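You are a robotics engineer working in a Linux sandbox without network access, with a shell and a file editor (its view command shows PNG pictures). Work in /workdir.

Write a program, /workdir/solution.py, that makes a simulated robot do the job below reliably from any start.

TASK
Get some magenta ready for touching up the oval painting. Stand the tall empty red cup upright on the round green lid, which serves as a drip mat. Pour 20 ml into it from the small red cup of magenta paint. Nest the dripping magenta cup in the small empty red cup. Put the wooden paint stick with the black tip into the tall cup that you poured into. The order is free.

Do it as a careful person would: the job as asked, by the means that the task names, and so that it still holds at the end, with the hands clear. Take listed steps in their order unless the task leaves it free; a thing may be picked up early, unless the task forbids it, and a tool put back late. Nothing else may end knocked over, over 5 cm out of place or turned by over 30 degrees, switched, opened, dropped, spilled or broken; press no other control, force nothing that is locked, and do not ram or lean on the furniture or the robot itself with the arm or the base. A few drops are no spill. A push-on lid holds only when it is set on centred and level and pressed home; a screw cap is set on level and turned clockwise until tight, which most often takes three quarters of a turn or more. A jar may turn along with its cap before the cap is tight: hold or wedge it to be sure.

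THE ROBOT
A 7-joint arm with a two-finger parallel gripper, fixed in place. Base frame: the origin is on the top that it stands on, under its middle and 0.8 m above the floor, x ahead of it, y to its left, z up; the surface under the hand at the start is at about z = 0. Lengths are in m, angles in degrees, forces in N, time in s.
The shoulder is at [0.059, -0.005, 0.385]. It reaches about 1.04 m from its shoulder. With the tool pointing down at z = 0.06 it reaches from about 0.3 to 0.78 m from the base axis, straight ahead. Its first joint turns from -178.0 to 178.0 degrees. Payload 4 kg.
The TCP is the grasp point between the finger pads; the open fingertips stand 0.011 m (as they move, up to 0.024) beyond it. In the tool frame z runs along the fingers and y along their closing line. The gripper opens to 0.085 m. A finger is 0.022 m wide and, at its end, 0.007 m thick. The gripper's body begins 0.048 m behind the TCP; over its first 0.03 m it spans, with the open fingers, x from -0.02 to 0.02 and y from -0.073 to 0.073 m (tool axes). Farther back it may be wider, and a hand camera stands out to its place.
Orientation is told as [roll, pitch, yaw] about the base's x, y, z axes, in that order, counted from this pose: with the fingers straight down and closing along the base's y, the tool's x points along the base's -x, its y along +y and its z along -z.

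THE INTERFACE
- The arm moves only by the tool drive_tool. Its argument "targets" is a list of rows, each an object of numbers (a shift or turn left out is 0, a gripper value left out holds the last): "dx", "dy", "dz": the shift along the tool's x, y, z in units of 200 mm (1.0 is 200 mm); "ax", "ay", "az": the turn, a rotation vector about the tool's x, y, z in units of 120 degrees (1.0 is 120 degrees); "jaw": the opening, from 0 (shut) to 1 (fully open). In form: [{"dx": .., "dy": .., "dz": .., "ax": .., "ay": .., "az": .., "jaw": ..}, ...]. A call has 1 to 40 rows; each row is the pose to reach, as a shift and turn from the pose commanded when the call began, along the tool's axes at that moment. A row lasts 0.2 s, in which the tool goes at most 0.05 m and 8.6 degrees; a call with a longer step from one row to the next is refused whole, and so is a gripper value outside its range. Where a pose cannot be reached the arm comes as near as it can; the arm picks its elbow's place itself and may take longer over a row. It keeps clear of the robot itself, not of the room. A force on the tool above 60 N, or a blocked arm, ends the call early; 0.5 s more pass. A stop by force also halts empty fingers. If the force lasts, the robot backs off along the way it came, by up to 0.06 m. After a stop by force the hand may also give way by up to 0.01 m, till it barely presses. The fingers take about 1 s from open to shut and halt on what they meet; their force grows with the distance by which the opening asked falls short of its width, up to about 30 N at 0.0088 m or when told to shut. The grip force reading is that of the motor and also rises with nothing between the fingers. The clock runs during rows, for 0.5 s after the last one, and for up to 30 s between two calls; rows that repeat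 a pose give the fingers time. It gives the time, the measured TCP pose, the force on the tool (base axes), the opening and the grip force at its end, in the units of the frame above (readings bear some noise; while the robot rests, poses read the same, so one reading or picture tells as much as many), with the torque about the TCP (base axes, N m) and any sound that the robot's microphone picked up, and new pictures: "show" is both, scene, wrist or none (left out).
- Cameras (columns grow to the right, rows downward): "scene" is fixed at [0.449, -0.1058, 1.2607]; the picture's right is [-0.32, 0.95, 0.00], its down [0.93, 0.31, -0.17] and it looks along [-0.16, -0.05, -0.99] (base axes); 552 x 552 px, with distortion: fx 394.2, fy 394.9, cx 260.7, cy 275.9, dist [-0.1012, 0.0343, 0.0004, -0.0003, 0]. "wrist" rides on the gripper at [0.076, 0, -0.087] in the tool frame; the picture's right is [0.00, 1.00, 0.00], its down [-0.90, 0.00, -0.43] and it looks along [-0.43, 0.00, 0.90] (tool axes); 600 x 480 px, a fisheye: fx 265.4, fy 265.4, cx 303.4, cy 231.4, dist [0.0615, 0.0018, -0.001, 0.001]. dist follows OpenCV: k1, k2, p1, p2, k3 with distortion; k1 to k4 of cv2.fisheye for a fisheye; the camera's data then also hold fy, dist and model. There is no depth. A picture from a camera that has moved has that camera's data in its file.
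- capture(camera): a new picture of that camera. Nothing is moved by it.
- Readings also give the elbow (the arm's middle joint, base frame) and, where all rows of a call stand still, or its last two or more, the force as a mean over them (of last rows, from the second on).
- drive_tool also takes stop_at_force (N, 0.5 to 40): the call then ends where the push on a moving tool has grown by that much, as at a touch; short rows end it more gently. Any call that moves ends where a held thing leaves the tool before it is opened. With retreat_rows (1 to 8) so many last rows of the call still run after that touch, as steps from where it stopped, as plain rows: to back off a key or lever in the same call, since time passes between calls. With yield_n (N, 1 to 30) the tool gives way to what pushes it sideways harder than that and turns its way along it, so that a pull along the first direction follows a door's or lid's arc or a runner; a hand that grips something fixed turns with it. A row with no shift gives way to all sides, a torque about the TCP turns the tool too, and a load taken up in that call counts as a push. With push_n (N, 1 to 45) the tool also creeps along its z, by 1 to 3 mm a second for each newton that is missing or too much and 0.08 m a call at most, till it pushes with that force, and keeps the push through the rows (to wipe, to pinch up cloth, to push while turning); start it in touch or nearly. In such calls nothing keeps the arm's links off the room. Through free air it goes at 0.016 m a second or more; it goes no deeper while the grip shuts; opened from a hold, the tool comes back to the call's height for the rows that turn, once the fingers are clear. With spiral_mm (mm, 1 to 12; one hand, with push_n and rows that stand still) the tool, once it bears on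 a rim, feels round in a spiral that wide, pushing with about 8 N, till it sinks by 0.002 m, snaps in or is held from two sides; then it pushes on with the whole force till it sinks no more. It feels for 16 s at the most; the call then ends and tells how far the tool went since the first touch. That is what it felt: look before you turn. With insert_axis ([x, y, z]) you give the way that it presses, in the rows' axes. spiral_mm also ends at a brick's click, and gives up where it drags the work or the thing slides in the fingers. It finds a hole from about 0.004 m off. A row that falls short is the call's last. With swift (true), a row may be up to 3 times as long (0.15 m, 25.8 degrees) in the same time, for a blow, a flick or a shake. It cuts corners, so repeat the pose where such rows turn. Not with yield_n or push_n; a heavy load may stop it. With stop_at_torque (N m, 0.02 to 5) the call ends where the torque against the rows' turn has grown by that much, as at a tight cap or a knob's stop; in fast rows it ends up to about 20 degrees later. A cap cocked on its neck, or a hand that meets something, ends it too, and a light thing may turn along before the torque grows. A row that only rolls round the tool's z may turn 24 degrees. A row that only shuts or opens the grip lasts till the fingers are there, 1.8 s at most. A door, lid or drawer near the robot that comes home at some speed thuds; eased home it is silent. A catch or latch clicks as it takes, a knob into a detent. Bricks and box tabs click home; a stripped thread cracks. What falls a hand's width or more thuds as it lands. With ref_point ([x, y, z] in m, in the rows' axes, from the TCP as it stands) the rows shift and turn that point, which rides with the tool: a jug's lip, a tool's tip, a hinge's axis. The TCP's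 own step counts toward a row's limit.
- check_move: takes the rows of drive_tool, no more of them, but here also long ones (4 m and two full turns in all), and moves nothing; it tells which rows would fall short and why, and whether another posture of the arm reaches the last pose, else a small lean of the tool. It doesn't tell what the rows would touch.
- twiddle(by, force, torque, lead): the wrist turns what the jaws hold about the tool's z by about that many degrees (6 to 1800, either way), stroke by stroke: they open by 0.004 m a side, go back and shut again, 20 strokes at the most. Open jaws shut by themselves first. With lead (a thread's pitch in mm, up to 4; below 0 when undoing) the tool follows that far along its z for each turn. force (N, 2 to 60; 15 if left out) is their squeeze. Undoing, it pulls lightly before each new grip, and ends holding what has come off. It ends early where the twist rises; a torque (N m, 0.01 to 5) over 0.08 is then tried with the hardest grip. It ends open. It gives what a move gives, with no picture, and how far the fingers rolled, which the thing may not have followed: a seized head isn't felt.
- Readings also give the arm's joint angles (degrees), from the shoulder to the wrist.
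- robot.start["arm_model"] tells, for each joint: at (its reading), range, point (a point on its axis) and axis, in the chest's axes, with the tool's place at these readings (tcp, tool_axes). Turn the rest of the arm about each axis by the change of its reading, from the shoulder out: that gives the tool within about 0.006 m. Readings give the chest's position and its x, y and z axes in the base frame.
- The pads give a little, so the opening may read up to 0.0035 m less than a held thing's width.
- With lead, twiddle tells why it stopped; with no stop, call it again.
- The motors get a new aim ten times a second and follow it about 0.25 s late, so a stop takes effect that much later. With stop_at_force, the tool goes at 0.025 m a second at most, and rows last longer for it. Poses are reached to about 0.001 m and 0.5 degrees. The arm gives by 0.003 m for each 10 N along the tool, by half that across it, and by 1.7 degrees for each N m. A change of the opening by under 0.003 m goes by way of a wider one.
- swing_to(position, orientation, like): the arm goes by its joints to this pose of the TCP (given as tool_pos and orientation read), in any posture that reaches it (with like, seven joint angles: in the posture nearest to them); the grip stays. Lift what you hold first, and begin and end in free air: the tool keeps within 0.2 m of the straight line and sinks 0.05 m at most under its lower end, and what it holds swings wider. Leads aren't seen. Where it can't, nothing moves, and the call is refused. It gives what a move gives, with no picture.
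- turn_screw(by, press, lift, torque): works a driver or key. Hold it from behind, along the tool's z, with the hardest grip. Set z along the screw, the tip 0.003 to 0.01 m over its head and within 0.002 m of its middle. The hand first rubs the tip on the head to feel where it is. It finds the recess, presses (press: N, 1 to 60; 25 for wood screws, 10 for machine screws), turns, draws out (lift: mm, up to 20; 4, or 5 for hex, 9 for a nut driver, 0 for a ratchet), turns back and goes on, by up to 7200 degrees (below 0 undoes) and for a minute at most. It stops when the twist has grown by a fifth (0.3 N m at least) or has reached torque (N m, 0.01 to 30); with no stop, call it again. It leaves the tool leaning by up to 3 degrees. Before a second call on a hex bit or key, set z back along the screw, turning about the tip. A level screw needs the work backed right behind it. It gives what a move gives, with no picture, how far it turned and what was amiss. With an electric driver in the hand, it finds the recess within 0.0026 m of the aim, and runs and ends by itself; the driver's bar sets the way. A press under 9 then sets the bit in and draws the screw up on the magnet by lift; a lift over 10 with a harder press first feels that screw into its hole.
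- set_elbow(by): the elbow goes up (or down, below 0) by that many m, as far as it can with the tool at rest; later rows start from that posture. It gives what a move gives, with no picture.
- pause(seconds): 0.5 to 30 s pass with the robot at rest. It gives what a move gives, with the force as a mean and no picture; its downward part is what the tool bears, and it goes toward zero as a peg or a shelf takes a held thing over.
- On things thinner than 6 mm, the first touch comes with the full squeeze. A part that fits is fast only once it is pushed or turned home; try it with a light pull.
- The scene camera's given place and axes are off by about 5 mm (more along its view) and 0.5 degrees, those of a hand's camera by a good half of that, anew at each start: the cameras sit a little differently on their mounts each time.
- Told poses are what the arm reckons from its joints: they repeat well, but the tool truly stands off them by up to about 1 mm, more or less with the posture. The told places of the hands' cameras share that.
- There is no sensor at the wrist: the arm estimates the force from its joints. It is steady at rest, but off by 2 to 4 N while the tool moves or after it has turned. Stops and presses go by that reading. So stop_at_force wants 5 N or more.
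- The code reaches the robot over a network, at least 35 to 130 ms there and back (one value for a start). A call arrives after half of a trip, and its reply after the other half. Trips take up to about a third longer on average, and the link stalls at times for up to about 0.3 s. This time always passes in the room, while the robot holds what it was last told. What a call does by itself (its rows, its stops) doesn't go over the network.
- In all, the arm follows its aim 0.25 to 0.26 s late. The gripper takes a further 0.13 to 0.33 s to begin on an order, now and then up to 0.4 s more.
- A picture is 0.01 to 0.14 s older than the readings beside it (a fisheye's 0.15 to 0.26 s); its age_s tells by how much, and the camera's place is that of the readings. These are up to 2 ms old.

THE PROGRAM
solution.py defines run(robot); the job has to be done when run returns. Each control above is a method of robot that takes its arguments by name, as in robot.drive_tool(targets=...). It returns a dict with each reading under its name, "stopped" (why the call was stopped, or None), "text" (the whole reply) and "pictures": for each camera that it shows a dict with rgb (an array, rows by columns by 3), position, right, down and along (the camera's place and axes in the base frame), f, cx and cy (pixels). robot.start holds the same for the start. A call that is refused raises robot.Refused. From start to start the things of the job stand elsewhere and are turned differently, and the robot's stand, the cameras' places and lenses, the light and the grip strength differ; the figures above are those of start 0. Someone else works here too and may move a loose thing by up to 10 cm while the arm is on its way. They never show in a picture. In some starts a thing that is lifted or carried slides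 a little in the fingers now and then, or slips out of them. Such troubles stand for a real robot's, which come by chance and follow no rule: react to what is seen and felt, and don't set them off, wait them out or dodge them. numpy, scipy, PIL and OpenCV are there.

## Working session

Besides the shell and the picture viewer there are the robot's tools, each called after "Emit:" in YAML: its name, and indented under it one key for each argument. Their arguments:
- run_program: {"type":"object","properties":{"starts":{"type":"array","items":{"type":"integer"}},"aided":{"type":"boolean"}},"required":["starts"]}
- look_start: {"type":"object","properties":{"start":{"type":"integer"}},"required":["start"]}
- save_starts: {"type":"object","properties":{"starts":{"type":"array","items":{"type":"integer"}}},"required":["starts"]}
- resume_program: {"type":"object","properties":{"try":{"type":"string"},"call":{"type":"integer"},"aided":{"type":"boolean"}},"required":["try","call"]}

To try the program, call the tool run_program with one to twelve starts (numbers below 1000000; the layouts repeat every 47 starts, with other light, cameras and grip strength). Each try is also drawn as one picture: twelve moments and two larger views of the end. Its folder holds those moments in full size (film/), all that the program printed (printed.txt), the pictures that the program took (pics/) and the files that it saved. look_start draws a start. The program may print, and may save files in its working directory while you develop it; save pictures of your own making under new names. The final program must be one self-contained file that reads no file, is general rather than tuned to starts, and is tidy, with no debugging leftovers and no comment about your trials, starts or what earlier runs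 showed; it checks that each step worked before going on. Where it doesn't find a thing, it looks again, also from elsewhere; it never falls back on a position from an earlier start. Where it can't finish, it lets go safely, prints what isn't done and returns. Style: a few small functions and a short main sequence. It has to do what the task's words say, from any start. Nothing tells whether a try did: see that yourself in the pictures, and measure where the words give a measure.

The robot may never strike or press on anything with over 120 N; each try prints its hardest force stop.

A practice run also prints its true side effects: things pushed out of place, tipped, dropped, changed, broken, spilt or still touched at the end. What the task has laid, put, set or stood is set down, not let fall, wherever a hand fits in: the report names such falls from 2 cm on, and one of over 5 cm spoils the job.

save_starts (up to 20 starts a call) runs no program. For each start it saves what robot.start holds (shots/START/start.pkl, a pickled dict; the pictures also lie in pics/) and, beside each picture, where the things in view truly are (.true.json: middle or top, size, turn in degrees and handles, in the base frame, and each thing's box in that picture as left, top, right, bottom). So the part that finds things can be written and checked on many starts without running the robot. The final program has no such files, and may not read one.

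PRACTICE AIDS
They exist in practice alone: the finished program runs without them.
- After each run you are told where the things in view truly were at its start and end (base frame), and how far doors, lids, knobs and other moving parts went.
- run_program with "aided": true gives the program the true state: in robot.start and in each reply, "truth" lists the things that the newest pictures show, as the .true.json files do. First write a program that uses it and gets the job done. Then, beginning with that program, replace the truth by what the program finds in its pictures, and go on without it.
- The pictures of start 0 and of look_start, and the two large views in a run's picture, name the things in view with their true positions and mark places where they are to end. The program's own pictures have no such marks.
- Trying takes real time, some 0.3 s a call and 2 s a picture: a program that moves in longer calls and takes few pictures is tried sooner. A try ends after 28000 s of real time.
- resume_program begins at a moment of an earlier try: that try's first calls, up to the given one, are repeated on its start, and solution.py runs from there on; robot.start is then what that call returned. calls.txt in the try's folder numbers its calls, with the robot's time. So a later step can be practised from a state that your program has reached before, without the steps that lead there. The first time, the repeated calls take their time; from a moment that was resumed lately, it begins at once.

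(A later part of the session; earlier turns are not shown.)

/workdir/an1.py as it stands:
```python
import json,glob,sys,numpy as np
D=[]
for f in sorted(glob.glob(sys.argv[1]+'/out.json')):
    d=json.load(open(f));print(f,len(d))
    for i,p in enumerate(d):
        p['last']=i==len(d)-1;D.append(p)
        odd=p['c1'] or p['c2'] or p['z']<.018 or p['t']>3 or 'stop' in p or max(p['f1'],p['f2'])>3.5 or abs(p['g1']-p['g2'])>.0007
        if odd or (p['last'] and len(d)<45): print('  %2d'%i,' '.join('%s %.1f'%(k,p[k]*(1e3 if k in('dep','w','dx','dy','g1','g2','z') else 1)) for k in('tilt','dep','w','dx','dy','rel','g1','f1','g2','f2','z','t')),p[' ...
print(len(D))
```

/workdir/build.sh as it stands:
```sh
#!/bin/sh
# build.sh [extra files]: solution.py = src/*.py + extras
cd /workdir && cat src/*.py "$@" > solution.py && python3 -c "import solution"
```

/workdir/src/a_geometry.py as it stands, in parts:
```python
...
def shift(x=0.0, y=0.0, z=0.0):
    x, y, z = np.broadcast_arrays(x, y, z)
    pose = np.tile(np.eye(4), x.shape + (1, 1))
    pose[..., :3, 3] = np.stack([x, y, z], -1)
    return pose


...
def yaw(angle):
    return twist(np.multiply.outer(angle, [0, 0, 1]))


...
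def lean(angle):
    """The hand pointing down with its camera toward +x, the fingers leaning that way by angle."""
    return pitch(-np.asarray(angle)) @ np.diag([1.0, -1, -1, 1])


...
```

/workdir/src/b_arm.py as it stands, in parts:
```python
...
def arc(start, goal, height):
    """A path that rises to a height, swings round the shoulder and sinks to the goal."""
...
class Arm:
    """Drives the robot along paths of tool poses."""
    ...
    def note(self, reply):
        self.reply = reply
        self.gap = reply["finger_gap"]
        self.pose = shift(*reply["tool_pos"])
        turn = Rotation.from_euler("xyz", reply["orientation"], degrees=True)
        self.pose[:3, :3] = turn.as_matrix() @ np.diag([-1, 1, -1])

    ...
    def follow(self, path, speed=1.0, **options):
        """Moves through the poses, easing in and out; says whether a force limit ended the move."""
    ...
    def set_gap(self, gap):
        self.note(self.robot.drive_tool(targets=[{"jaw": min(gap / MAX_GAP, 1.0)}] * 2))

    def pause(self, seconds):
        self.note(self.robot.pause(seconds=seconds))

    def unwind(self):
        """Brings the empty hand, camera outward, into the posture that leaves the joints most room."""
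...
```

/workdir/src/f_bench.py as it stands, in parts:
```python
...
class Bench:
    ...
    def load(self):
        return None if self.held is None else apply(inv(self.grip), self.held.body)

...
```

Emit:
run_program:
  starts: [197,244,291,338,385]
  aided: true

```text
start 197: the program ran to its end; ended at 259 s after 135 calls; force stops 0; side effects: cup mix broken; cup mix is still touched; picture: runs/023_start197/film.png
truly, at the start (base frame, m): mixing cup middle [0.12, -0.488, 0.043], turned -16.0 degrees; tub lid middle [0.734, 0.009, 0.005], turned -146.0 degrees; cup of magenta paint middle [0.446, -0.406, 0.024], turned -32.0 degrees; spare paint cup middle [0.444, -0.225, 0.024], turned 49.0 degrees; paint stick middle [0.563, -0.004, 0.001], turned 142.0 degrees; yoghurt pot middle [0.672, -0.208, 0.03], turned 80.0 degrees; oval painting middle [0.682, -0.273, 0.063], turned 165.0 degrees; cup of black paint middle [0.305, -0.185, 0.043], turned 180.0 degrees
truly, at the end (base frame, m): mixing cup middle [0.108, -0.491, 0.067], turned -19.0 degrees; tub lid middle [0.734, 0.009, 0.005], turned -146.0 degrees; cup of magenta paint middle [0.446, -0.406, 0.024], turned -32.0 degrees; spare paint cup middle [0.444, -0.225, 0.024], turned 49.0 degrees; paint stick middle [0.563, -0.004, 0.001], turned 142.0 degrees; medium jug middle [-0.01, -0.62, 0.082], turned 180.0 degrees; medium pump middle [-0.01, -0.6, 0.196], slid to -0.0 (shut 0.0, open 0.013); kitchen roll middle [0.15, -0.685, 0.115], turned 180.0 degrees; sponge middle [0.31, -0.524, 0.016]; small spray bottle middle [-0.05, -0.33, 0.112], turned -90.0 degrees; cup of yellow paint middle [0.325, -0.385, 0.024], turned 110.0 degrees; stick pot middle [0.31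, -0.65, 0.049], turned 180.0 degrees; kitchen scale middle [0.13, -0.24, 0.009], turned 180.0 degrees; cup of purple paint middle [0.32, -0.295, 0.024], turned 111.0 degrees; dial middle [-0.04, -0.18, 0.048], turned to 0.0 degrees (shut 0.0, open 355.0); kitchen timer middle [-0.04, -0.18, 0.017], turned -170.0 degrees
truly, parts that move: medium pump slides from 0 (shut) to 13 (open) mm: -0 at the start, -0 to -0 on the way, -0 at the end; kitchen scale tare button slides from 0 (shut) to 2 (open) mm: -0 at the start, -0 to -0 on the way, -0 at the end; dial turns from 0 (shut) to 355 (open) degrees: 0 at the start, 0 to 0 on the way, 0 at the end
crack 12

start 244: the program ran to its end; ended at 91 s after 48 calls; force stops 0; side effects: cup mix broken; picture: runs/023_start244/film.png
truly, at the start (base frame, m): mixing cup middle [0.12, -0.488, 0.043], turned -16.0 degrees; tub lid middle [0.734, 0.009, 0.005], turned -146.0 degrees; cup of magenta paint middle [0.446, -0.406, 0.024], turned -32.0 degrees; spare paint cup middle [0.444, -0.225, 0.024], turned 49.0 degrees; paint stick middle [0.563, -0.004, 0.001], turned 142.0 degrees; cup of yellow paint middle [0.325, -0.385, 0.024], turned 110.0 degrees; small spray bottle trigger middle [-0.05, -0.299, 0.18], turned to -0.0 degrees (shut 0.0, open 20.0); cup of purple paint middle [0.32, -0.295, 0.024], turned 111.0 degrees; medium pump middle [-0.01, -0.6, 0.196], slid to -0.0 (shut 0.0, open 0.013); cup of black paint middle [0.305, -0.185, 0.043], turned -180.0 degrees; sponge middle [0.311, -0.524, 0.016]; kitchen roll middle [0.15, -0.685, 0.115], turned -180.0 degrees; kitchen scale middle [0.13, -0.24, 0.009], turned 180.0 degrees; small spray bottle middle [-0.05, -0.33, 0.112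], turned -90.0 degrees
truly, at the end (base frame, m): mixing cup middle [0.121, -0.49, 0.043], turned -15.0 degrees; tub lid middle [0.734, 0.009, 0.005], turned -146.0 degrees; cup of magenta paint middle [0.446, -0.406, 0.024], turned -32.0 degrees; spare paint cup middle [0.444, -0.225, 0.024], turned 49.0 degrees; paint stick middle [0.563, -0.004, 0.001], turned 142.0 degrees; medium jug middle [-0.01, -0.62, 0.082], turned -180.0 degrees; kitchen roll middle [0.15, -0.685, 0.115], turned -180.0 degrees; medium pump middle [-0.01, -0.6, 0.196], slid to -0.0 (shut 0.0, open 0.013); sponge middle [0.311, -0.524, 0.016]; small spray bottle middle [-0.05, -0.33, 0.112], turned -90.0 degrees; cup of yellow paint middle [0.325, -0.385, 0.024], turned 110.0 degrees; stick pot middle [0.31, -0.65, 0.049], turned 180.0 degrees; kitchen scale middle [0.13, -0.24, 0.009], turned 180.0 degrees; cup of purple paint middle [0.32, -0.295, 0.024], turned 111.0 degrees; kitchen scale tare button middle [0.075, -0.154, 0.019], slid to -0.0 (shut 0.0, open 0.002); cup of black paint middle [0.305, -0.185, 0.043], turned -180.0 degrees
truly, parts that move: small spray bottle trigger turns from 0 (shut) to 20 (open) degrees: -0 at the start, -0 to -0 on the way, -0 at the end; medium pump slides from 0 (shut) to 13 (open) mm: -0 at the start, -0 to -0 on the way, -0 at the end; kitchen scale tare button slides from 0 (shut) to 2 (open) mm: -0 at the start, -0 to -0 on the way, -0 at the end; dial turns from 0 (shut) to 355 (open) degrees: 0 at the start, 0 to 0 on the way, 0 at the end
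crack 3

start 291: the program ran to its end; ended at 119 s after 65 calls; force stops 0; side effects: cup mix is still touched; picture: runs/023_start291/film.png
truly, at the start (base frame, m): mixing cup middle [0.12, -0.488, 0.043], turned -16.0 degrees; tub lid middle [0.734, 0.009, 0.005], turned -146.0 degrees; cup of magenta paint middle [0.446, -0.406, 0.024], turned -32.0 degrees; spare paint cup middle [0.444, -0.225, 0.024], turned 49.0 degrees; paint stick middle [0.563, -0.004, 0.001], turned 142.0 degrees; cup of purple paint middle [0.32, -0.295, 0.024], turned 111.0 degrees; oval painting middle [0.682, -0.273, 0.063], turned 165.0 degrees; cup of black paint middle [0.305, -0.185, 0.043], turned 180.0 degrees; cup of yellow paint middle [0.325, -0.385, 0.024], turned 110.0 degrees; yoghurt pot middle [0.583, -0.473, 0.03], turned -37.0 degrees
truly, at the end (base frame, m): mixing cup middle [-0.015, -0.473, 0.046], turned -37.0 degrees; tub lid middle [0.734, 0.009, 0.005], turned -146.0 degrees; cup of magenta paint middle [0.446, -0.406, 0.024], turned -32.0 degrees; spare paint cup middle [0.444, -0.225, 0.024], turned 49.0 degrees; paint stick middle [0.563, -0.004, 0.001], turned 142.0 degrees; small spray bottle middle [-0.05, -0.331, 0.112], turned -95.0 degrees; medium jug middle [-0.01, -0.62, 0.082], turned 180.0 degrees; medium pump middle [-0.01, -0.6, 0.196], slid to -0.0 (shut 0.0, open 0.013); kitchen roll middle [0.15, -0.685, 0.115], turned 180.0 degrees; kitchen scale middle [0.13, -0.24, 0.009], turned 180.0 degrees; dial middle [-0.04, -0.18, 0.048], turned to 0.0 degrees (shut 0.0, open 355.0); kitchen timer middle [-0.04, -0.18, 0.017], turned -170.0 degrees; sponge middle [0.31, -0.524, 0.016]; kitchen scale tare button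 middle [0.075, -0.154, 0.019], slid to -0.0 (shut 0.0, open 0.002); cup of yellow paint middle [0.325, -0.385, 0.024], turned 110.0 degrees; stick pot middle [0.31, -0.65, 0.049], turned 180.0 degrees
truly, parts that move: medium pump slides from 0 (shut) to 13 (open) mm: -0 at the start, -0 to -0 on the way, -0 at the end; small spray bottle trigger turns from 0 (shut) to 20 (open) degrees: -0 at the start, -0 to -0 on the way, -0 at the end; kitchen scale tare button slides from 0 (shut) to 2 (open) mm: -0 at the start, -0 to -0 on the way, -0 at the end; dial turns from 0 (shut) to 355 (open) degrees: 0 at the start, 0 to 0 on the way, 0 at the end

start 338: the program ran to its end; ended at 408 s after 235 calls; force stops 0; side effects: cup mix broken; picture: runs/023_start338/film.png
truly, at the start (base frame, m): mixing cup middle [0.12, -0.488, 0.043], turned -16.0 degrees; tub lid middle [0.734, 0.009, 0.005], turned -146.0 degrees; cup of magenta paint middle [0.446, -0.406, 0.024], turned -32.0 degrees; spare paint cup middle [0.444, -0.225, 0.024], turned 49.0 degrees; paint stick middle [0.563, -0.004, 0.001], turned 142.0 degrees; cup of black paint middle [0.305, -0.185, 0.043], turned 180.0 degrees; cup of purple paint middle [0.32, -0.295, 0.024], turned 111.0 degrees; cup of yellow paint middle [0.325, -0.385, 0.024], turned 110.0 degrees; oval painting middle [0.682, -0.273, 0.063], turned 165.0 degrees
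truly, at the end (base frame, m): mixing cup middle [0.109, -0.496, 0.043], turned -10.0 degrees; tub lid middle [0.734, 0.009, 0.005], turned -146.0 degrees; cup of magenta paint middle [0.446, -0.406, 0.024], turned -32.0 degrees; spare paint cup middle [0.444, -0.225, 0.024], turned 49.0 degrees; paint stick middle [0.563, -0.004, 0.001], turned 142.0 degrees; medium jug middle [-0.01, -0.62, 0.082], turned 180.0 degrees; kitchen roll middle [0.15, -0.685, 0.115], turned 180.0 degrees; medium pump middle [-0.01, -0.6, 0.196], slid to -0.0 (shut 0.0, open 0.013); sponge middle [0.31, -0.524, 0.016]; small spray bottle middle [-0.05, -0.33, 0.112], turned -90.0 degrees; stick pot middle [0.31, -0.65, 0.049], turned 180.0 degrees; cup of yellow paint middle [0.325, -0.385, 0.024], turned 110.0 degrees; kitchen scale middle [0.13, -0.24, 0.009], turned 180.0 degrees; cup of purple paint middle [0.32, -0.295, 0.024], turned 111.0 degrees; kitchen scale tare button middle [0.075, -0.154, 0.019], slid to -0.0 (shut 0.0, open 0.002); kitchen timer middle [-0.04, -0.18, 0.017], turned -170.0 degrees
truly, parts that move: medium pump slides from 0 (shut) to 13 (open) mm: -0 at the start, -0 to -0 on the way, -0 at the end; small spray bottle trigger turns from 0 (shut) to 20 (open) degrees: -0 at the start, -0 to -0 on the way, -0 at the end; kitchen scale tare button slides from 0 (shut) to 2 (open) mm: -0 at the start, -0 to -0 on the way, -0 at the end; dial turns from 0 (shut) to 355 (open) degrees: 0 at the start, 0 to 0 on the way, 0 at the end
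crack 19

start 385: the program ran to its end; ended at 81 s after 43 calls; force stops 0; side effects: cup mix broken; picture: runs/023_start385/film.png
truly, at the start (base frame, m): mixing cup middle [0.12, -0.488, 0.043], turned -16.0 degrees; tub lid middle [0.734, 0.009, 0.005], turned -146.0 degrees; cup of magenta paint middle [0.446, -0.406, 0.024], turned -32.0 degrees; spare paint cup middle [0.444, -0.225, 0.024], turned 49.0 degrees; paint stick middle [0.563, -0.004, 0.001], turned 142.0 degrees; cup of yellow paint middle [0.325, -0.385, 0.024], turned 110.0 degrees; cup of purple paint middle [0.32, -0.295, 0.024], turned 111.0 degrees; cup of black paint middle [0.305, -0.185, 0.043], turned -180.0 degrees; yoghurt pot middle [0.583, -0.472, 0.03], turned -37.0 degrees; sponge middle [0.311, -0.524, 0.016]; oval painting middle [0.682, -0.272, 0.063], turned 165.0 degrees; stick pot middle [0.31, -0.65, 0.049], turned 180.0 degrees
truly, at the end (base frame, m): mixing cup middle [0.121, -0.49, 0.043], turned -14.0 degrees; tub lid middle [0.734, 0.009, 0.005], turned -146.0 degrees; cup of magenta paint middle [0.446, -0.406, 0.024], turned -32.0 degrees; spare paint cup middle [0.444, -0.225, 0.024], turned 49.0 degrees; paint stick middle [0.563, -0.004, 0.001], turned 142.0 degrees; medium jug middle [-0.01, -0.62, 0.082], turned -180.0 degrees; medium pump middle [-0.01, -0.6, 0.196], slid to -0.0 (shut 0.0, open 0.013); kitchen roll middle [0.15, -0.685, 0.115], turned -180.0 degrees; sponge middle [0.311, -0.524, 0.016]; small spray bottle middle [-0.05, -0.33, 0.112], turned -90.0 degrees; cup of yellow paint middle [0.325, -0.385, 0.024], turned 110.0 degrees; stick pot middle [0.31, -0.65, 0.049], turned 180.0 degrees; kitchen scale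 middle [0.13, -0.24, 0.009], turned 180.0 degrees; cup of purple paint middle [0.32, -0.295, 0.024], turned 111.0 degrees; kitchen scale tare button middle [0.075, -0.154, 0.019], slid to -0.0 (shut 0.0, open 0.002); cup of black paint middle [0.305, -0.185, 0.043], turned -180.0 degrees
truly, parts that move: medium pump slides from 0 (shut) to 13 (open) mm: -0 at the start, -0 to -0 on the way, -0 at the end; small spray bottle trigger turns from 0 (shut) to 20 (open) degrees: -0 at the start, -0 to -0 on the way, -0 at the end; kitchen scale tare button slides from 0 (shut) to 2 (open) mm: -0 at the start, -0 to -0 on the way, -0 at the end; dial turns from 0 (shut) to 355 (open) degrees: 0 at the start, 0 to 0 on the way, 0 at the end
crack 3
```

```bash
cd /workdir; python3 an1.py 'runs/023_*' | cut -c1-140 | awk 'NR<45'; python3 - <<'E'
import json
for p in json.load(open('runs/023_start244/out.json'))[:14]: print('rel %4.1f->%4.1f'%(p['rel'],p['rel2']),'z',p['z'],'f2',p['f2'],*['%.1f:%.1f/%.1f'%(w*1e3,g*1e3,f) for w,g,f,t in p['seq']], round(p['seq'][-1][3]-p['seq'][0][3],1))
E
```

```text
runs/023_start197/out.json 13
   3 tilt 50.0 dep 10.1 w 66.5 dx -1.6 dy -1.1 rel 33.1 g1 65.6 f1 16.8 g2 69.2 f2 0.0 z 0.0 t 0.0 False False True
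   5 tilt 57.0 dep 8.9 w 67.3 dx -0.9 dy -1.4 rel 10.9 g1 68.0 f1 0.9 g2 67.2 f2 0.1 z 0.0 t 0.0 False False False
   7 tilt 20.0 dep 11.8 w 66.5 dx -1.9 dy -1.3 rel 23.7 g1 66.8 f1 0.9 g2 67.2 f2 0.9 z 17.0 t 0.0 False False False
  10 tilt 20.0 dep 11.0 w 68.9 dx -0.1 dy 0.0 rel 23.1 g1 76.8 f1 1.8 g2 68.8 f2 0.0 z 0.0 t 0.0 False False False
  11 tilt 40.0 dep 14.4 w 64.1 dx -2.2 dy -1.4 rel 33.7 g1 64.0 f1 0.0 g2 64.4 f2 0.1 z 13.0 t 1.0 False False False
  12 tilt 20.0 dep 13.5 w 64.1 dx 3.9 dy 0.1 rel 29.4 g1 64.4 f1 1.0 g2 64.4 f2 0.6 z 24.0 t 0.0 True False False
runs/023_start244/out.json 4
   3 tilt 50.0 dep 9.5 w 64.1 dx 0.9 dy -1.8 rel 6.2 g1 64.4 f1 0.0 g2 64.4 f2 0.1 z 0.0 t 0.0 True False False
runs/023_start291/out.json 5
   0 tilt 20.0 dep 14.2 w 64.1 dx 0.3 dy -0.6 rel 24.0 g1 64.8 f1 0.1 g2 64.8 f2 0.0 z 0.0 t 0.0 False False False
   1 tilt 20.0 dep 13.7 w 64.1 dx 1.7 dy -0.6 rel 17.1 g1 64.0 f1 0.0 g2 64.0 f2 0.1 z 0.0 t 0.0 False False False
   2 tilt 40.0 dep 6.3 w 64.1 dx -1.2 dy -1.4 rel 25.5 g1 64.0 f1 0.1 g2 64.0 f2 0.0 z 0.0 t 0.0 False False False
   3 tilt 50.0 dep 13.9 w 70.5 dx -0.5 dy 1.1 rel 1.3 g1 71.3 f1 0.9 g2 70.8 f2 0.2 z 0.0 t 0.0 False False False
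   4 tilt 57.0 dep 6.3 w 64.1 dx -2.0 dy 0.2 rel 5.4 g1 64.8 f1 0.1 g2 64.8 f2 0.1 z 0.0 t 0.0 False False False
runs/023_start338/out.json 20
  11 tilt 57.0 dep 6.4 w 64.9 dx -2.0 dy -1.1 rel 6.5 g1 66.4 f1 4.0 g2 65.7 f2 1.6 z 24.0 t 0.0 False False False
  12 tilt 20.0 dep 11.5 w 64.9 dx -3.7 dy -0.5 rel 5.0 g1 64.4 f1 3.6 g2 64.4 f2 2.1 z 23.0 t 1.0 False False False
  14 tilt 50.0 dep 12.9 w 66.5 dx 3.3 dy -1.7 rel 8.3 g1 79.9 f1 1.0 g2 67.2 f2 0.1 z 25.0 t 0.0 False False False
  15 tilt 50.0 dep 12.0 w 64.9 dx -0.6 dy 0.4 rel 5.9 g1 70.0 f1 1.2 g2 65.7 f2 1.1 z 25.0 t 0.0 False False False
  19 tilt 50.0 dep 9.0 w 65.7 dx 3.4 dy -0.3 rel 8.8 g1 60.1 f1 10.5 g2 65.9 f2 0.0 z 0.0 t 0.0 True False True
runs/023_start385/out.json 4
   2 tilt 50.0 dep 8.1 w 66.5 dx -3.2 dy 0.4 rel 0.3 g1 66.4 f1 12.0 g2 66.4 f2 0.2 z 0.0 t 0.0 False False True
   3 tilt 50.0 dep 5.5 w 64.1 dx 3.0 dy 0.3 rel 23.2 g1 65.3 f1 0.1 g2 65.3 f2 0.0 z 0.0 t 0.0 True False False
46
rel 35.6->35.6 z 0.025 f2 0.4 70.5:70.5/0.1 69.7:70.5/0.1 68.9:69.6/0.1 68.1:68.4/0.0 67.3:67.6/0.7 5.4
rel 34.8-> 0.8 z 0.026 f2 0.7 70.5:70.5/0.1 69.7:70.5/0.1 68.9:69.3/0.0 68.1:68.4/0.2 67.3:67.6/0.5 66.5:67.6/0.8 6.5
rel  8.0-> 7.0 z 0.026 f2 0.6 70.5:70.5/0.1 69.7:70.5/0.0 68.9:73.9/0.1 68.1:68.4/0.1 67.3:68.4/0.1 66.5:66.7/0.4 65.7:66.7/0.8 7.8
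rel  6.2-> 5.2 z 0.0 f2 0.1 70.5:70.5/0.2 69.7:70.5/0.0 68.9:69.3/0.1 68.1:68.4/0.1 67.3:68.4/0.0 66.5:67.3/0.1 65.7:69.6/0.0 64.9:65.5/0.1 64.1:64.4/0.0 11.6
```

```bash
cd /workdir; python3 - <<'E'
import json,numpy as np
for s in (197,338,385):
  print(s)
  for p in json.load(open(f'runs/023_start{s}/out.json'))[:12]: print('t%2d rel %4.1f W %.1f'%(p['tilt'],p['rel'],71.6*np.cos(np.radians(p['rel']-18))),'z%2d'%(p['z']*1e3),'f2',p['f2'],*['%.1f/%.1f'%(g*1e3,f) for w,g,f,t in p['seq']],'|',*['%.1f'%d for d in np.diff([q[3] for q in p['seq']])])
E
```

```text
197
t50 rel 20.0 W 71.6 z26 f2 0.4 70.8/1.0 |
t50 rel 16.0 W 71.6 z25 f2 0.0 70.8/1.1 |
t40 rel 14.0 W 71.4 z25 f2 0.4 70.8/1.3 |
t50 rel 33.1 W 69.1 z 0 f2 0.0 70.4/0.0 70.4/0.2 69.2/0.1 68.4/0.1 68.4/0.0 65.6/16.8 | 1.1 1.6 1.7 1.0 1.5
t57 rel  1.0 W 68.5 z19 f2 0.6 71.2/0.0 70.0/0.1 70.0/0.0 68.8/0.0 67.6/0.0 67.6/0.0 66.4/0.1 65.2/1.0 | 1.5 1.0 1.5 1.5 1.1 1.5 1.5
t57 rel 10.9 W 71.1 z 0 f2 0.1 70.4/0.0 70.4/0.1 70.0/0.1 68.8/0.3 68.0/0.9 | 1.0 1.5 1.3 1.6
t50 rel 21.3 W 71.5 z25 f2 0.7 71.2/0.0 70.0/0.0 69.2/0.0 69.2/0.1 68.0/0.5 66.8/0.7 | 1.7 1.6 1.0 1.7 2.4
t20 rel 23.7 W 71.2 z17 f2 0.9 70.8/0.0 70.0/0.1 70.0/0.1 68.0/0.0 68.0/0.1 66.8/0.9 | 1.9 1.0 1.9 1.0 1.5
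t57 rel 17.0 W 71.6 z24 f2 1.3 70.8/0.0 69.6/0.1 69.6/0.1 68.0/0.2 68.0/0.1 70.8/0.2 66.4/0.9 | 1.6 1.0 1.5 1.0 1.6 1.4
t40 rel 27.6 W 70.6 z24 f2 1.0 70.4/0.0 70.4/0.0 69.2/0.0 68.4/0.1 68.4/0.2 66.4/0.1 66.4/0.1 65.6/1.0 | 1.0 1.5 1.8 1.0 1.6 1.0 1.7
t20 rel 23.1 W 71.3 z 0 f2 0.0 70.4/0.1 70.4/0.0 76.8/1.8 | 1.0 1.6
t40 rel 33.7 W 68.9 z13 f2 0.1 70.8/0.2 69.6/0.2 69.6/0.0 68.4/0.1 80.8/0.1 66.4/0.1 66.4/0.0 65.2/0.1 64.0/0.0 | 1.5 1.0 1.7 1.5 1.2 1.0 1.8 1.5
338
t40 rel 26.4 W 70.8 z25 f2 0.7 70.4/1.0 |
t50 rel 31.4 W 69.6 z26 f2 0.3 70.4/0.1 70.4/0.0 74.1/0.0 69.2/0.0 68.5/1.2 | 0.9 1.4 1.2 1.8
t20 rel 31.8 W 69.5 z26 f2 0.2 71.3/0.1 69.6/0.2 69.6/0.0 68.7/0.8 | 1.5 0.9 1.6
t57 rel  1.7 W 68.7 z25 f2 0.3 70.4/0.0 70.4/0.0 69.2/0.0 68.7/0.0 68.0/0.4 66.4/0.1 66.4/0.1 65.2/0.5 65.2/0.9 | 1.0 1.5 1.4 1.5 2.0 1.0 1.6 0.9
t57 rel 33.6 W 69.0 z25 f2 0.3 71.3/0.0 70.0/0.1 70.0/0.0 68.5/0.0 68.5/0.1 66.4/0.0 66.4/0.1 65.7/0.1 64.8/0.3 | 1.4 0.9 1.8 1.0 1.4 1.0 1.4 1.4
t40 rel 14.3 W 71.5 z24 f2 1.1 70.4/0.1 70.4/0.1 69.2/0.0 69.2/0.0 67.6/0.8 | 1.0 1.4 1.4 1.2
t20 rel 34.0 W 68.8 z26 f2 1.3 70.4/0.1 70.4/0.0 69.2/0.0 68.5/0.1 68.5/0.0 66.4/0.1 66.4/0.0 65.7/0.0 65.2/1.7 | 1.0 1.5 1.5 0.9 1.5 0.9 1.4 1.3
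t57 rel 24.6 W 71.1 z24 f2 1.3 70.8/0.1 70.8/0.1 68.7/0.0 68.7/0.2 68.0/0.5 67.2/2.6 | 0.9 1.5 0.9 1.6 1.7
t57 rel  1.7 W 68.7 z25 f2 0.5 70.4/0.1 70.4/0.0 69.2/0.0 68.0/0.1 68.0/0.0 66.4/0.1 66.4/0.1 67.6/0.1 65.2/0.6 | 1.0 1.4 1.5 0.9 1.4 1.0 1.4 1.4
t50 rel  5.1 W 69.8 z24 f2 1.8 70.8/0.0 70.4/0.1 69.6/0.0 68.5/0.0 68.5/0.0 66.8/0.1 66.8/0.0 68.5/0.0 65.2/1.3 | 1.7 1.4 1.4 1.0 1.4 1.0 1.4 1.1
t50 rel  4.7 W 69.7 z25 f2 1.6 70.8/0.1 70.8/0.1 69.6/0.1 68.7/0.1 67.6/0.1 66.8/0.1 66.8/0.0 65.2/1.2 | 0.9 1.5 1.4 1.4 1.5 0.9 1.5
t57 rel  6.5 W 70.2 z24 f2 1.6 71.3/0.1 69.6/0.0 69.6/0.0 68.5/0.0 67.6/0.1 67.6/0.0 66.4/0.5 66.4/4.0 | 1.4 0.9 1.5 1.6 1.0 1.5 1.6
385
t57 rel  1.3 W 68.6 z18 f2 0.7 70.5/0.1 70.5/0.1 69.6/0.0 68.8/0.0 68.0/1.0 | 1.0 1.5 1.5 1.6
t40 rel  8.2 W 70.6 z24 f2 0.5 70.5/0.0 70.5/0.1 69.6/1.1 | 1.0 1.5
t50 rel  0.3 W 68.2 z 0 f2 0.2 70.5/0.1 70.5/0.0 72.0/0.0 68.4/0.2 68.4/0.0 66.4/12.0 | 1.0 1.5 1.4 1.0 1.5
t50 rel 23.2 W 71.3 z 0 f2 0.0 70.5/0.0 70.5/0.2 69.2/0.0 73.6/0.0 68.0/0.1 81.3/0.1 66.0/0.0 65.3/0.0 65.3/0.1 | 1.0 1.5 1.5 1.2 1.7 1.8 1.9 1.0
```

```bash
cd /workdir; cat > p_b.py <<'E'
import json
def tr(r,n): return [t for t in r['truth'] if t['name']==n][0]
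def run(robot):
    a=Arm(robot);a.unwind();rng=np.random.default_rng(1)
    A=[];B=[];C=[]
    for i in range(60):
        w=rng.uniform(.03,.066);t0=a.reply['t']
        a.note(robot.drive_tool(targets=[{'dz':.004*(-1)**i,'jaw':w/.085}]));s=[(a.reply['t']-t0,a.gap,a.reply['gripper_force'])]
        a.pause(.5);s.append((a.reply['t']-t0,a.gap,a.reply['gripper_force']));A.append((w,s));a.set_gap(1)
    c=np.array(tr(robot.start,'spare paint cup')['centre'])*[1,1,0]
    a.follow(arc(a.pose,shift(*c)@yaw(-40)@shift(-.02,0,.13)@lean(30),.3));r=robot.capture(camera='wrist')
    for i in range(30):
        c=np.array(tr(r,'spare paint cup')['centre'])*[1,1,0]
        g=shift(*c)@yaw(-40+rng.uniform(-18,18))@shift(rng.uniform(-.003,.003),0,.048)@lean(rng.uniform(20,45))@shift(z=.005)
        a.follow([g],.6);s=[]
        for w in np.arange(.0465,.0405,-.001):
            a.set_gap(w);s.append((w,a.gap,a.reply['gripper_force'],'crack' in a.reply['text']))
        B.append(s);a.set_gap(.064);r=a.reply
    json.dump([A,B],open('out.json','w'))
E
./build.sh p_b.py
```

```text
(no output)
```

Emit:
run_program:
  starts: [244]
  aided: true

```text
start 244: the program ran to its end; ended at 623 s after 423 calls; force stops 0; side effects: cup empty broken; picture: runs/024_start244/film.png
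truly, at the start (base frame, m): mixing cup middle [0.12, -0.488, 0.043], turned -16.0 degrees; tub lid middle [0.734, 0.009, 0.005], turned -146.0 degrees; cup of magenta paint middle [0.446, -0.406, 0.024], turned -32.0 degrees; spare paint cup middle [0.444, -0.225, 0.024], turned 49.0 degrees; paint stick middle [0.563, -0.004, 0.001], turned 142.0 degrees; cup of yellow paint middle [0.325, -0.385, 0.024], turned 110.0 degrees; small spray bottle trigger middle [-0.05, -0.299, 0.18], turned to -0.0 degrees (shut 0.0, open 20.0); cup of purple paint middle [0.32, -0.295, 0.024], turned 111.0 degrees; medium pump middle [-0.01, -0.6, 0.196], slid to -0.0 (shut 0.0, open 0.013); cup of black paint middle [0.305, -0.185, 0.043], turned -180.0 degrees; sponge middle [0.311, -0.524, 0.016]; kitchen roll middle [0.15, -0.685, 0.115], turned -180.0 degrees; kitchen scale middle [0.13, -0.24, 0.009], turned 180.0 degrees; small spray bottle middle [-0.05, -0.33, 0.112], turned -90.0 degrees
truly, at the end (base frame, m): mixing cup middle [0.12, -0.488, 0.043], turned -16.0 degrees; tub lid middle [0.734, 0.009, 0.005], turned -146.0 degrees; cup of magenta paint middle [0.446, -0.406, 0.024], turned -32.0 degrees; spare paint cup middle [0.446, -0.225, 0.024], turned 51.0 degrees; paint stick middle [0.563, -0.004, 0.001], turned 142.0 degrees; cup of purple paint middle [0.32, -0.295, 0.024], turned 111.0 degrees; cup of black paint middle [0.305, -0.185, 0.043], turned -180.0 degrees; cup of yellow paint middle [0.325, -0.385, 0.024], turned 110.0 degrees; oval painting middle [0.682, -0.272, 0.063], turned 165.0 degrees; yoghurt pot middle [0.583, -0.472, 0.03], turned -37.0 degrees; kitchen scale middle [0.13, -0.24, 0.009], turned 180.0 degrees; sponge middle [0.311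, -0.524, 0.016]; kitchen scale tare button middle [0.075, -0.154, 0.019], slid to -0.0 (shut 0.0, open 0.002); yoghurt pot middle [0.697, -0.541, 0.03], turned 26.0 degrees; stick pot middle [0.31, -0.65, 0.049], turned 180.0 degrees
truly, parts that move: small spray bottle trigger turns from 0 (shut) to 20 (open) degrees: -0 at the start, -0 to -0 on the way, -0 at the end; medium pump slides from 0 (shut) to 13 (open) mm: -0 at the start, -0 to -0 on the way, -0 at the end; kitchen scale tare button slides from 0 (shut) to 2 (open) mm: -0 at the start, -0 to -0 on the way, -0 at the end
```

```bash
cd /workdir; python3 - <<'E'
import json,numpy as np
A,B=json.load(open('runs/024_start244/out.json'))
A.sort()
print(' '.join('%.0f:%+.1f/%.1f,%+.1f/%.1f'%(w*1e3,(s[0][1]-w)*1e3,s[0][2],(s[1][1]-w)*1e3,s[1][2]) for w,s in A))
for s in B: print(*['%.1f/%.1f%s'%(g*1e3,f,'C'*c) for w,g,f,c in s])
E
```

```text
31:+0.6/0.1,+0.6/0.1 31:+0.2/0.1,+0.2/0.0 32:+0.6/0.1,+0.6/0.0 33:-0.1/0.0,-0.1/0.0 34:-0.3/0.0,-0.3/0.0 35:-0.0/0.0,-0.0/0.0 35:+0.5/0.0,+0.5/0.1 35:-0.2/0.1,-0.2/0.0 36:-0.1/0.0,-0.1/0.0 37:-0.4/0.2,-0.4/0.0 37:+0.2/0.1,+0.2/0.1 37:-0.2/0.0,-0.2/0.0 39:-0.3/0.0,-0.3/0.0 39:+0.6/0.1,+0.6/0.1 40:+0.3/0.1,+0.3/0.1 40:-0.1/0.1,-0.1/0.1 41:+0.6/0.1,+0.6/0.0 41:+0.3/0.0,+0.3/0.0 42:+0.1/0.1,+0.1/0.2 45:+0.7/0.0,+0.7/0.1 45:+0.5/0.0,+0.5/0.2 45:-0.0/0.1,-0.0/0.1 46:-0.2/0.1,-0.2/0.1 47:-0.1/0.0,-0.1/0.1 47:-0.3/0.1,-0.3/0.1 47:-0.2/0.2,-0.2/0.1 48:+0.1/0.2,+0.1/0.0 48:+0.0/0.0,+0.0/0.0 48:-0.0/0.1,-0.0/0.1 49:-0.2/0.1,-0.2/0.1 49:+0.3/0.0,+0.3/0.1 49:-0.1/0.0,-0.1/0.0 49:-0.2/0.1,-0.2/0.0 50:+0.7/0.0,+0.7/0.2 51:-0.0/0.2,-0.0/0.1 52:+0.4/0.0,+0.4/0.1 52:+0.1/0.1,+0.1/0.0 53:+0.0/0.0,+0.0/0.0 55:+0.5/0.0,+0.5/0.1 56:+0.2/0.0,+0.2/0.1 57:+0.1/0.1,+0.1/0.1 57:-0.0/0.1,-0.0/0.1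 57:-0.0/0.1,-0.0/0.1 58:+0.3/0.0,+0.3/0.1 58:-0.3/0.0,-0.3/0.1 58:+0.5/0.1,+0.5/0.1 59:+0.3/0.1,+0.3/0.1 60:+0.5/0.0,+0.5/0.1 60:+0.5/0.2,+0.5/0.1 60:+0.1/0.0,+0.1/0.0 61:+0.5/0.1,+0.5/0.2 61:+0.1/0.0,+0.1/0.0 61:-0.1/0.1,-0.1/0.0 62:+0.5/0.0,+0.5/0.1 63:+0.2/0.0,+0.2/0.2 64:-0.1/0.0,-0.1/0.1 64:+0.2/0.2,+0.2/0.1 65:+0.7/0.1,+0.7/0.2 65:+0.4/0.0,+0.4/0.0 65:-0.0/0.0,-0.0/0.0
46.7/0.2 49.9/1.5 45.5/1.4 44.7/3.8 44.4/5.5 44.1/8.4
46.7/0.1 46.1/0.0 45.2/1.9 44.7/4.0 44.4/5.7 43.5/8.4
46.7/0.1 46.1/0.1 45.2/0.7 46.1/1.2C 43.2/1.1 46.7/1.2
46.7/0.1 45.5/0.0 44.7/0.1 43.2/0.2 43.2/0.1 41.2/0.0
46.4/0.1 46.4/0.1 44.4/0.1 44.4/0.1 42.3/0.2 42.3/0.0
46.4/0.1 46.4/0.2 44.4/0.0 44.4/0.0 42.3/0.0 42.3/0.1
46.4/0.0 46.4/0.1 44.4/0.0 44.4/0.0 56.8/0.2 41.5/0.1
46.7/0.0 45.5/0.1 44.7/0.0 43.5/0.0 42.9/0.0 41.5/0.0
46.7/0.1 45.5/0.0 45.5/0.0 43.5/0.0 43.5/0.1 41.5/0.4
46.7/0.1 45.5/0.1 44.7/0.0 44.1/0.1 42.9/0.0 50.8/0.1
46.7/0.0 46.1/0.0 44.7/0.1 44.1/0.1 42.9/0.1 42.0/1.0
46.7/0.0 55.1/0.1 44.7/0.1 44.1/0.0 42.9/0.0 42.0/0.1
46.7/0.1 46.1/0.0 45.2/0.0 44.1/0.0 46.4/0.1 41.2/0.1
46.4/0.0 46.4/0.0 44.4/0.0 44.4/0.0 42.9/0.1 42.0/0.6
46.7/0.0 46.1/0.0 44.4/0.0 44.4/0.1 42.3/0.0 42.3/0.2
46.4/0.0 46.4/0.1 59.7/0.4 43.5/0.1 42.9/0.1 42.0/0.2
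46.7/0.2 45.5/0.0 45.5/0.1 44.1/0.0 42.3/0.0 42.3/0.1
46.4/0.0 46.4/0.0 44.7/0.0 43.5/0.1 43.5/0.1 41.2/0.1
46.4/0.0 46.4/0.0 44.4/0.0 44.4/0.1 42.3/0.1 42.3/0.0
46.4/0.1 46.4/0.1 44.4/0.0 44.4/0.0 43.2/0.0 42.0/0.8
46.4/0.1 46.4/0.0 44.7/0.0 44.1/0.1 42.3/0.3 42.3/0.8
46.4/0.1 46.4/0.1 44.4/0.1 44.4/0.0 42.3/0.0 42.3/0.1
46.4/0.0 46.4/0.0 44.4/0.0 44.4/0.1 42.3/0.0 42.3/0.0
46.4/0.0 46.4/0.1 44.4/0.1 44.4/0.2 42.3/0.1 42.3/0.1
46.4/0.1 46.4/0.1 44.7/0.0 43.5/0.0 42.9/0.0 41.5/0.1
46.7/0.2 45.5/0.1 44.7/0.1 43.5/0.0 42.9/0.1 42.0/0.8
46.7/0.0 45.5/0.1 45.5/0.1 43.5/0.0 42.3/0.1 42.0/1.0
46.7/0.1 45.2/0.1 44.4/0.0 44.1/0.0 43.2/0.2 42.0/1.4
46.7/0.1 45.5/0.0 44.7/0.0 43.5/0.0 42.9/0.1 42.0/0.7
47.3/0.0 45.2/0.0 45.2/0.0 43.2/0.1 43.2/0.2 41.5/0.6
```

```bash
cd /workdir
python3 - <<'E'
import json,glob
F={}
for s in (9,25,32,197,244,338,385,103,150):
    g=glob.glob(f'/workdir/runs/*_start{s}/pics/*scene.json')+glob.glob(f'/workdir/shots/{s}/pics/000_scene.json')
    F[s]=json.load(open(g[0]))['f'] if g else None
print(F)
E
ls runs/023_start338/pics; grep -n "^FS" runs/012_start56/solution.py
```

```text
{9: 594.4, 25: 599.2, 32: 411.4, 197: 481.2, 244: 406.7, 338: 435.3, 385: 439.2, 103: 415.4, 150: 407.8}
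000_scene.json
000_scene.png
000_wrist.json
000_wrist.png
004_wrist.json
004_wrist.png
73:FS=[432.2, 415.4, 407.8, 481.2, 406.7, 505.5]
```

```bash
cd /workdir; cat > p_c.py <<'E'
import json
def tr(r,n): return [t for t in r['truth'] if t['name']==n][0]
SETS={594.4:(50,.012,.0655,.003),599.2:(0,.012,.0655,.003),411.4:(50,.020,.0655,.003),481.2:(50,.012,.0673,.003),406.7:(50,.012,.0655,0),435.3:(25,.012,.0655,.003),439.2:(50,.004,.0655,.003)}
def run(robot):
    f=robot.start['pictures']['scene']['f'];tilt,dep,w,ex=SETS[f]
    a=Arm(robot);a.unwind();rng=np.random.default_rng(int(f*1000)+1)
    c=np.array(tr(robot.start,'mixing cup')['centre'])*[1,1,0];h0=-90
    a.follow(arc(a.pose,shift(*c)@yaw(h0)@shift(-.02,0,.15)@lean(min(tilt,30)),.3));r=robot.capture(camera='wrist')
    out=[];void=0
    try:
      for i in range(250):
        t=tr(r,'mixing cup');c=np.array(t['centre'])*[1,1,0]
        p=dict(dx=rng.uniform(-ex,ex),dy=rng.uniform(-.0015,.0015),h=rng.uniform(-18,18))
        g=shift(*c)@yaw(h0+p['h'])@shift(p['dx'],p['dy'],.085)@lean(tilt)@shift(z=dep)
        p['rel']=(h0+p['h']-t['yaw'])%36
        a.follow([g],.8);rows=[{'jaw':w/.085},{},{},{}]
        r=robot.drive_tool(targets=rows);p.update(g=r['finger_gap'],f=r['gripper_force'],c='crack' in r['text'])
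        r=robot.drive_tool(targets=[{'jaw':1},{}]);a.note(r);out.append(p)
        if p['c'] or 'crack' in r['text'] or p['f']>9 or (p['f']<.35 and p['g']<.0672): print('event',i,{k:round(float(v),4) for k,v in p.items()});break
    except Trouble as e: print(e)
    print(SETS[f],len(out));json.dump(out,open('out.json','w'))
    a.follow([shift(z=.2)@a.pose]);robot.swing_to(position=[.3,.3,.8],orientation=[0,-100,0])
E
./build.sh p_c.py
```

```text
(no output)
```

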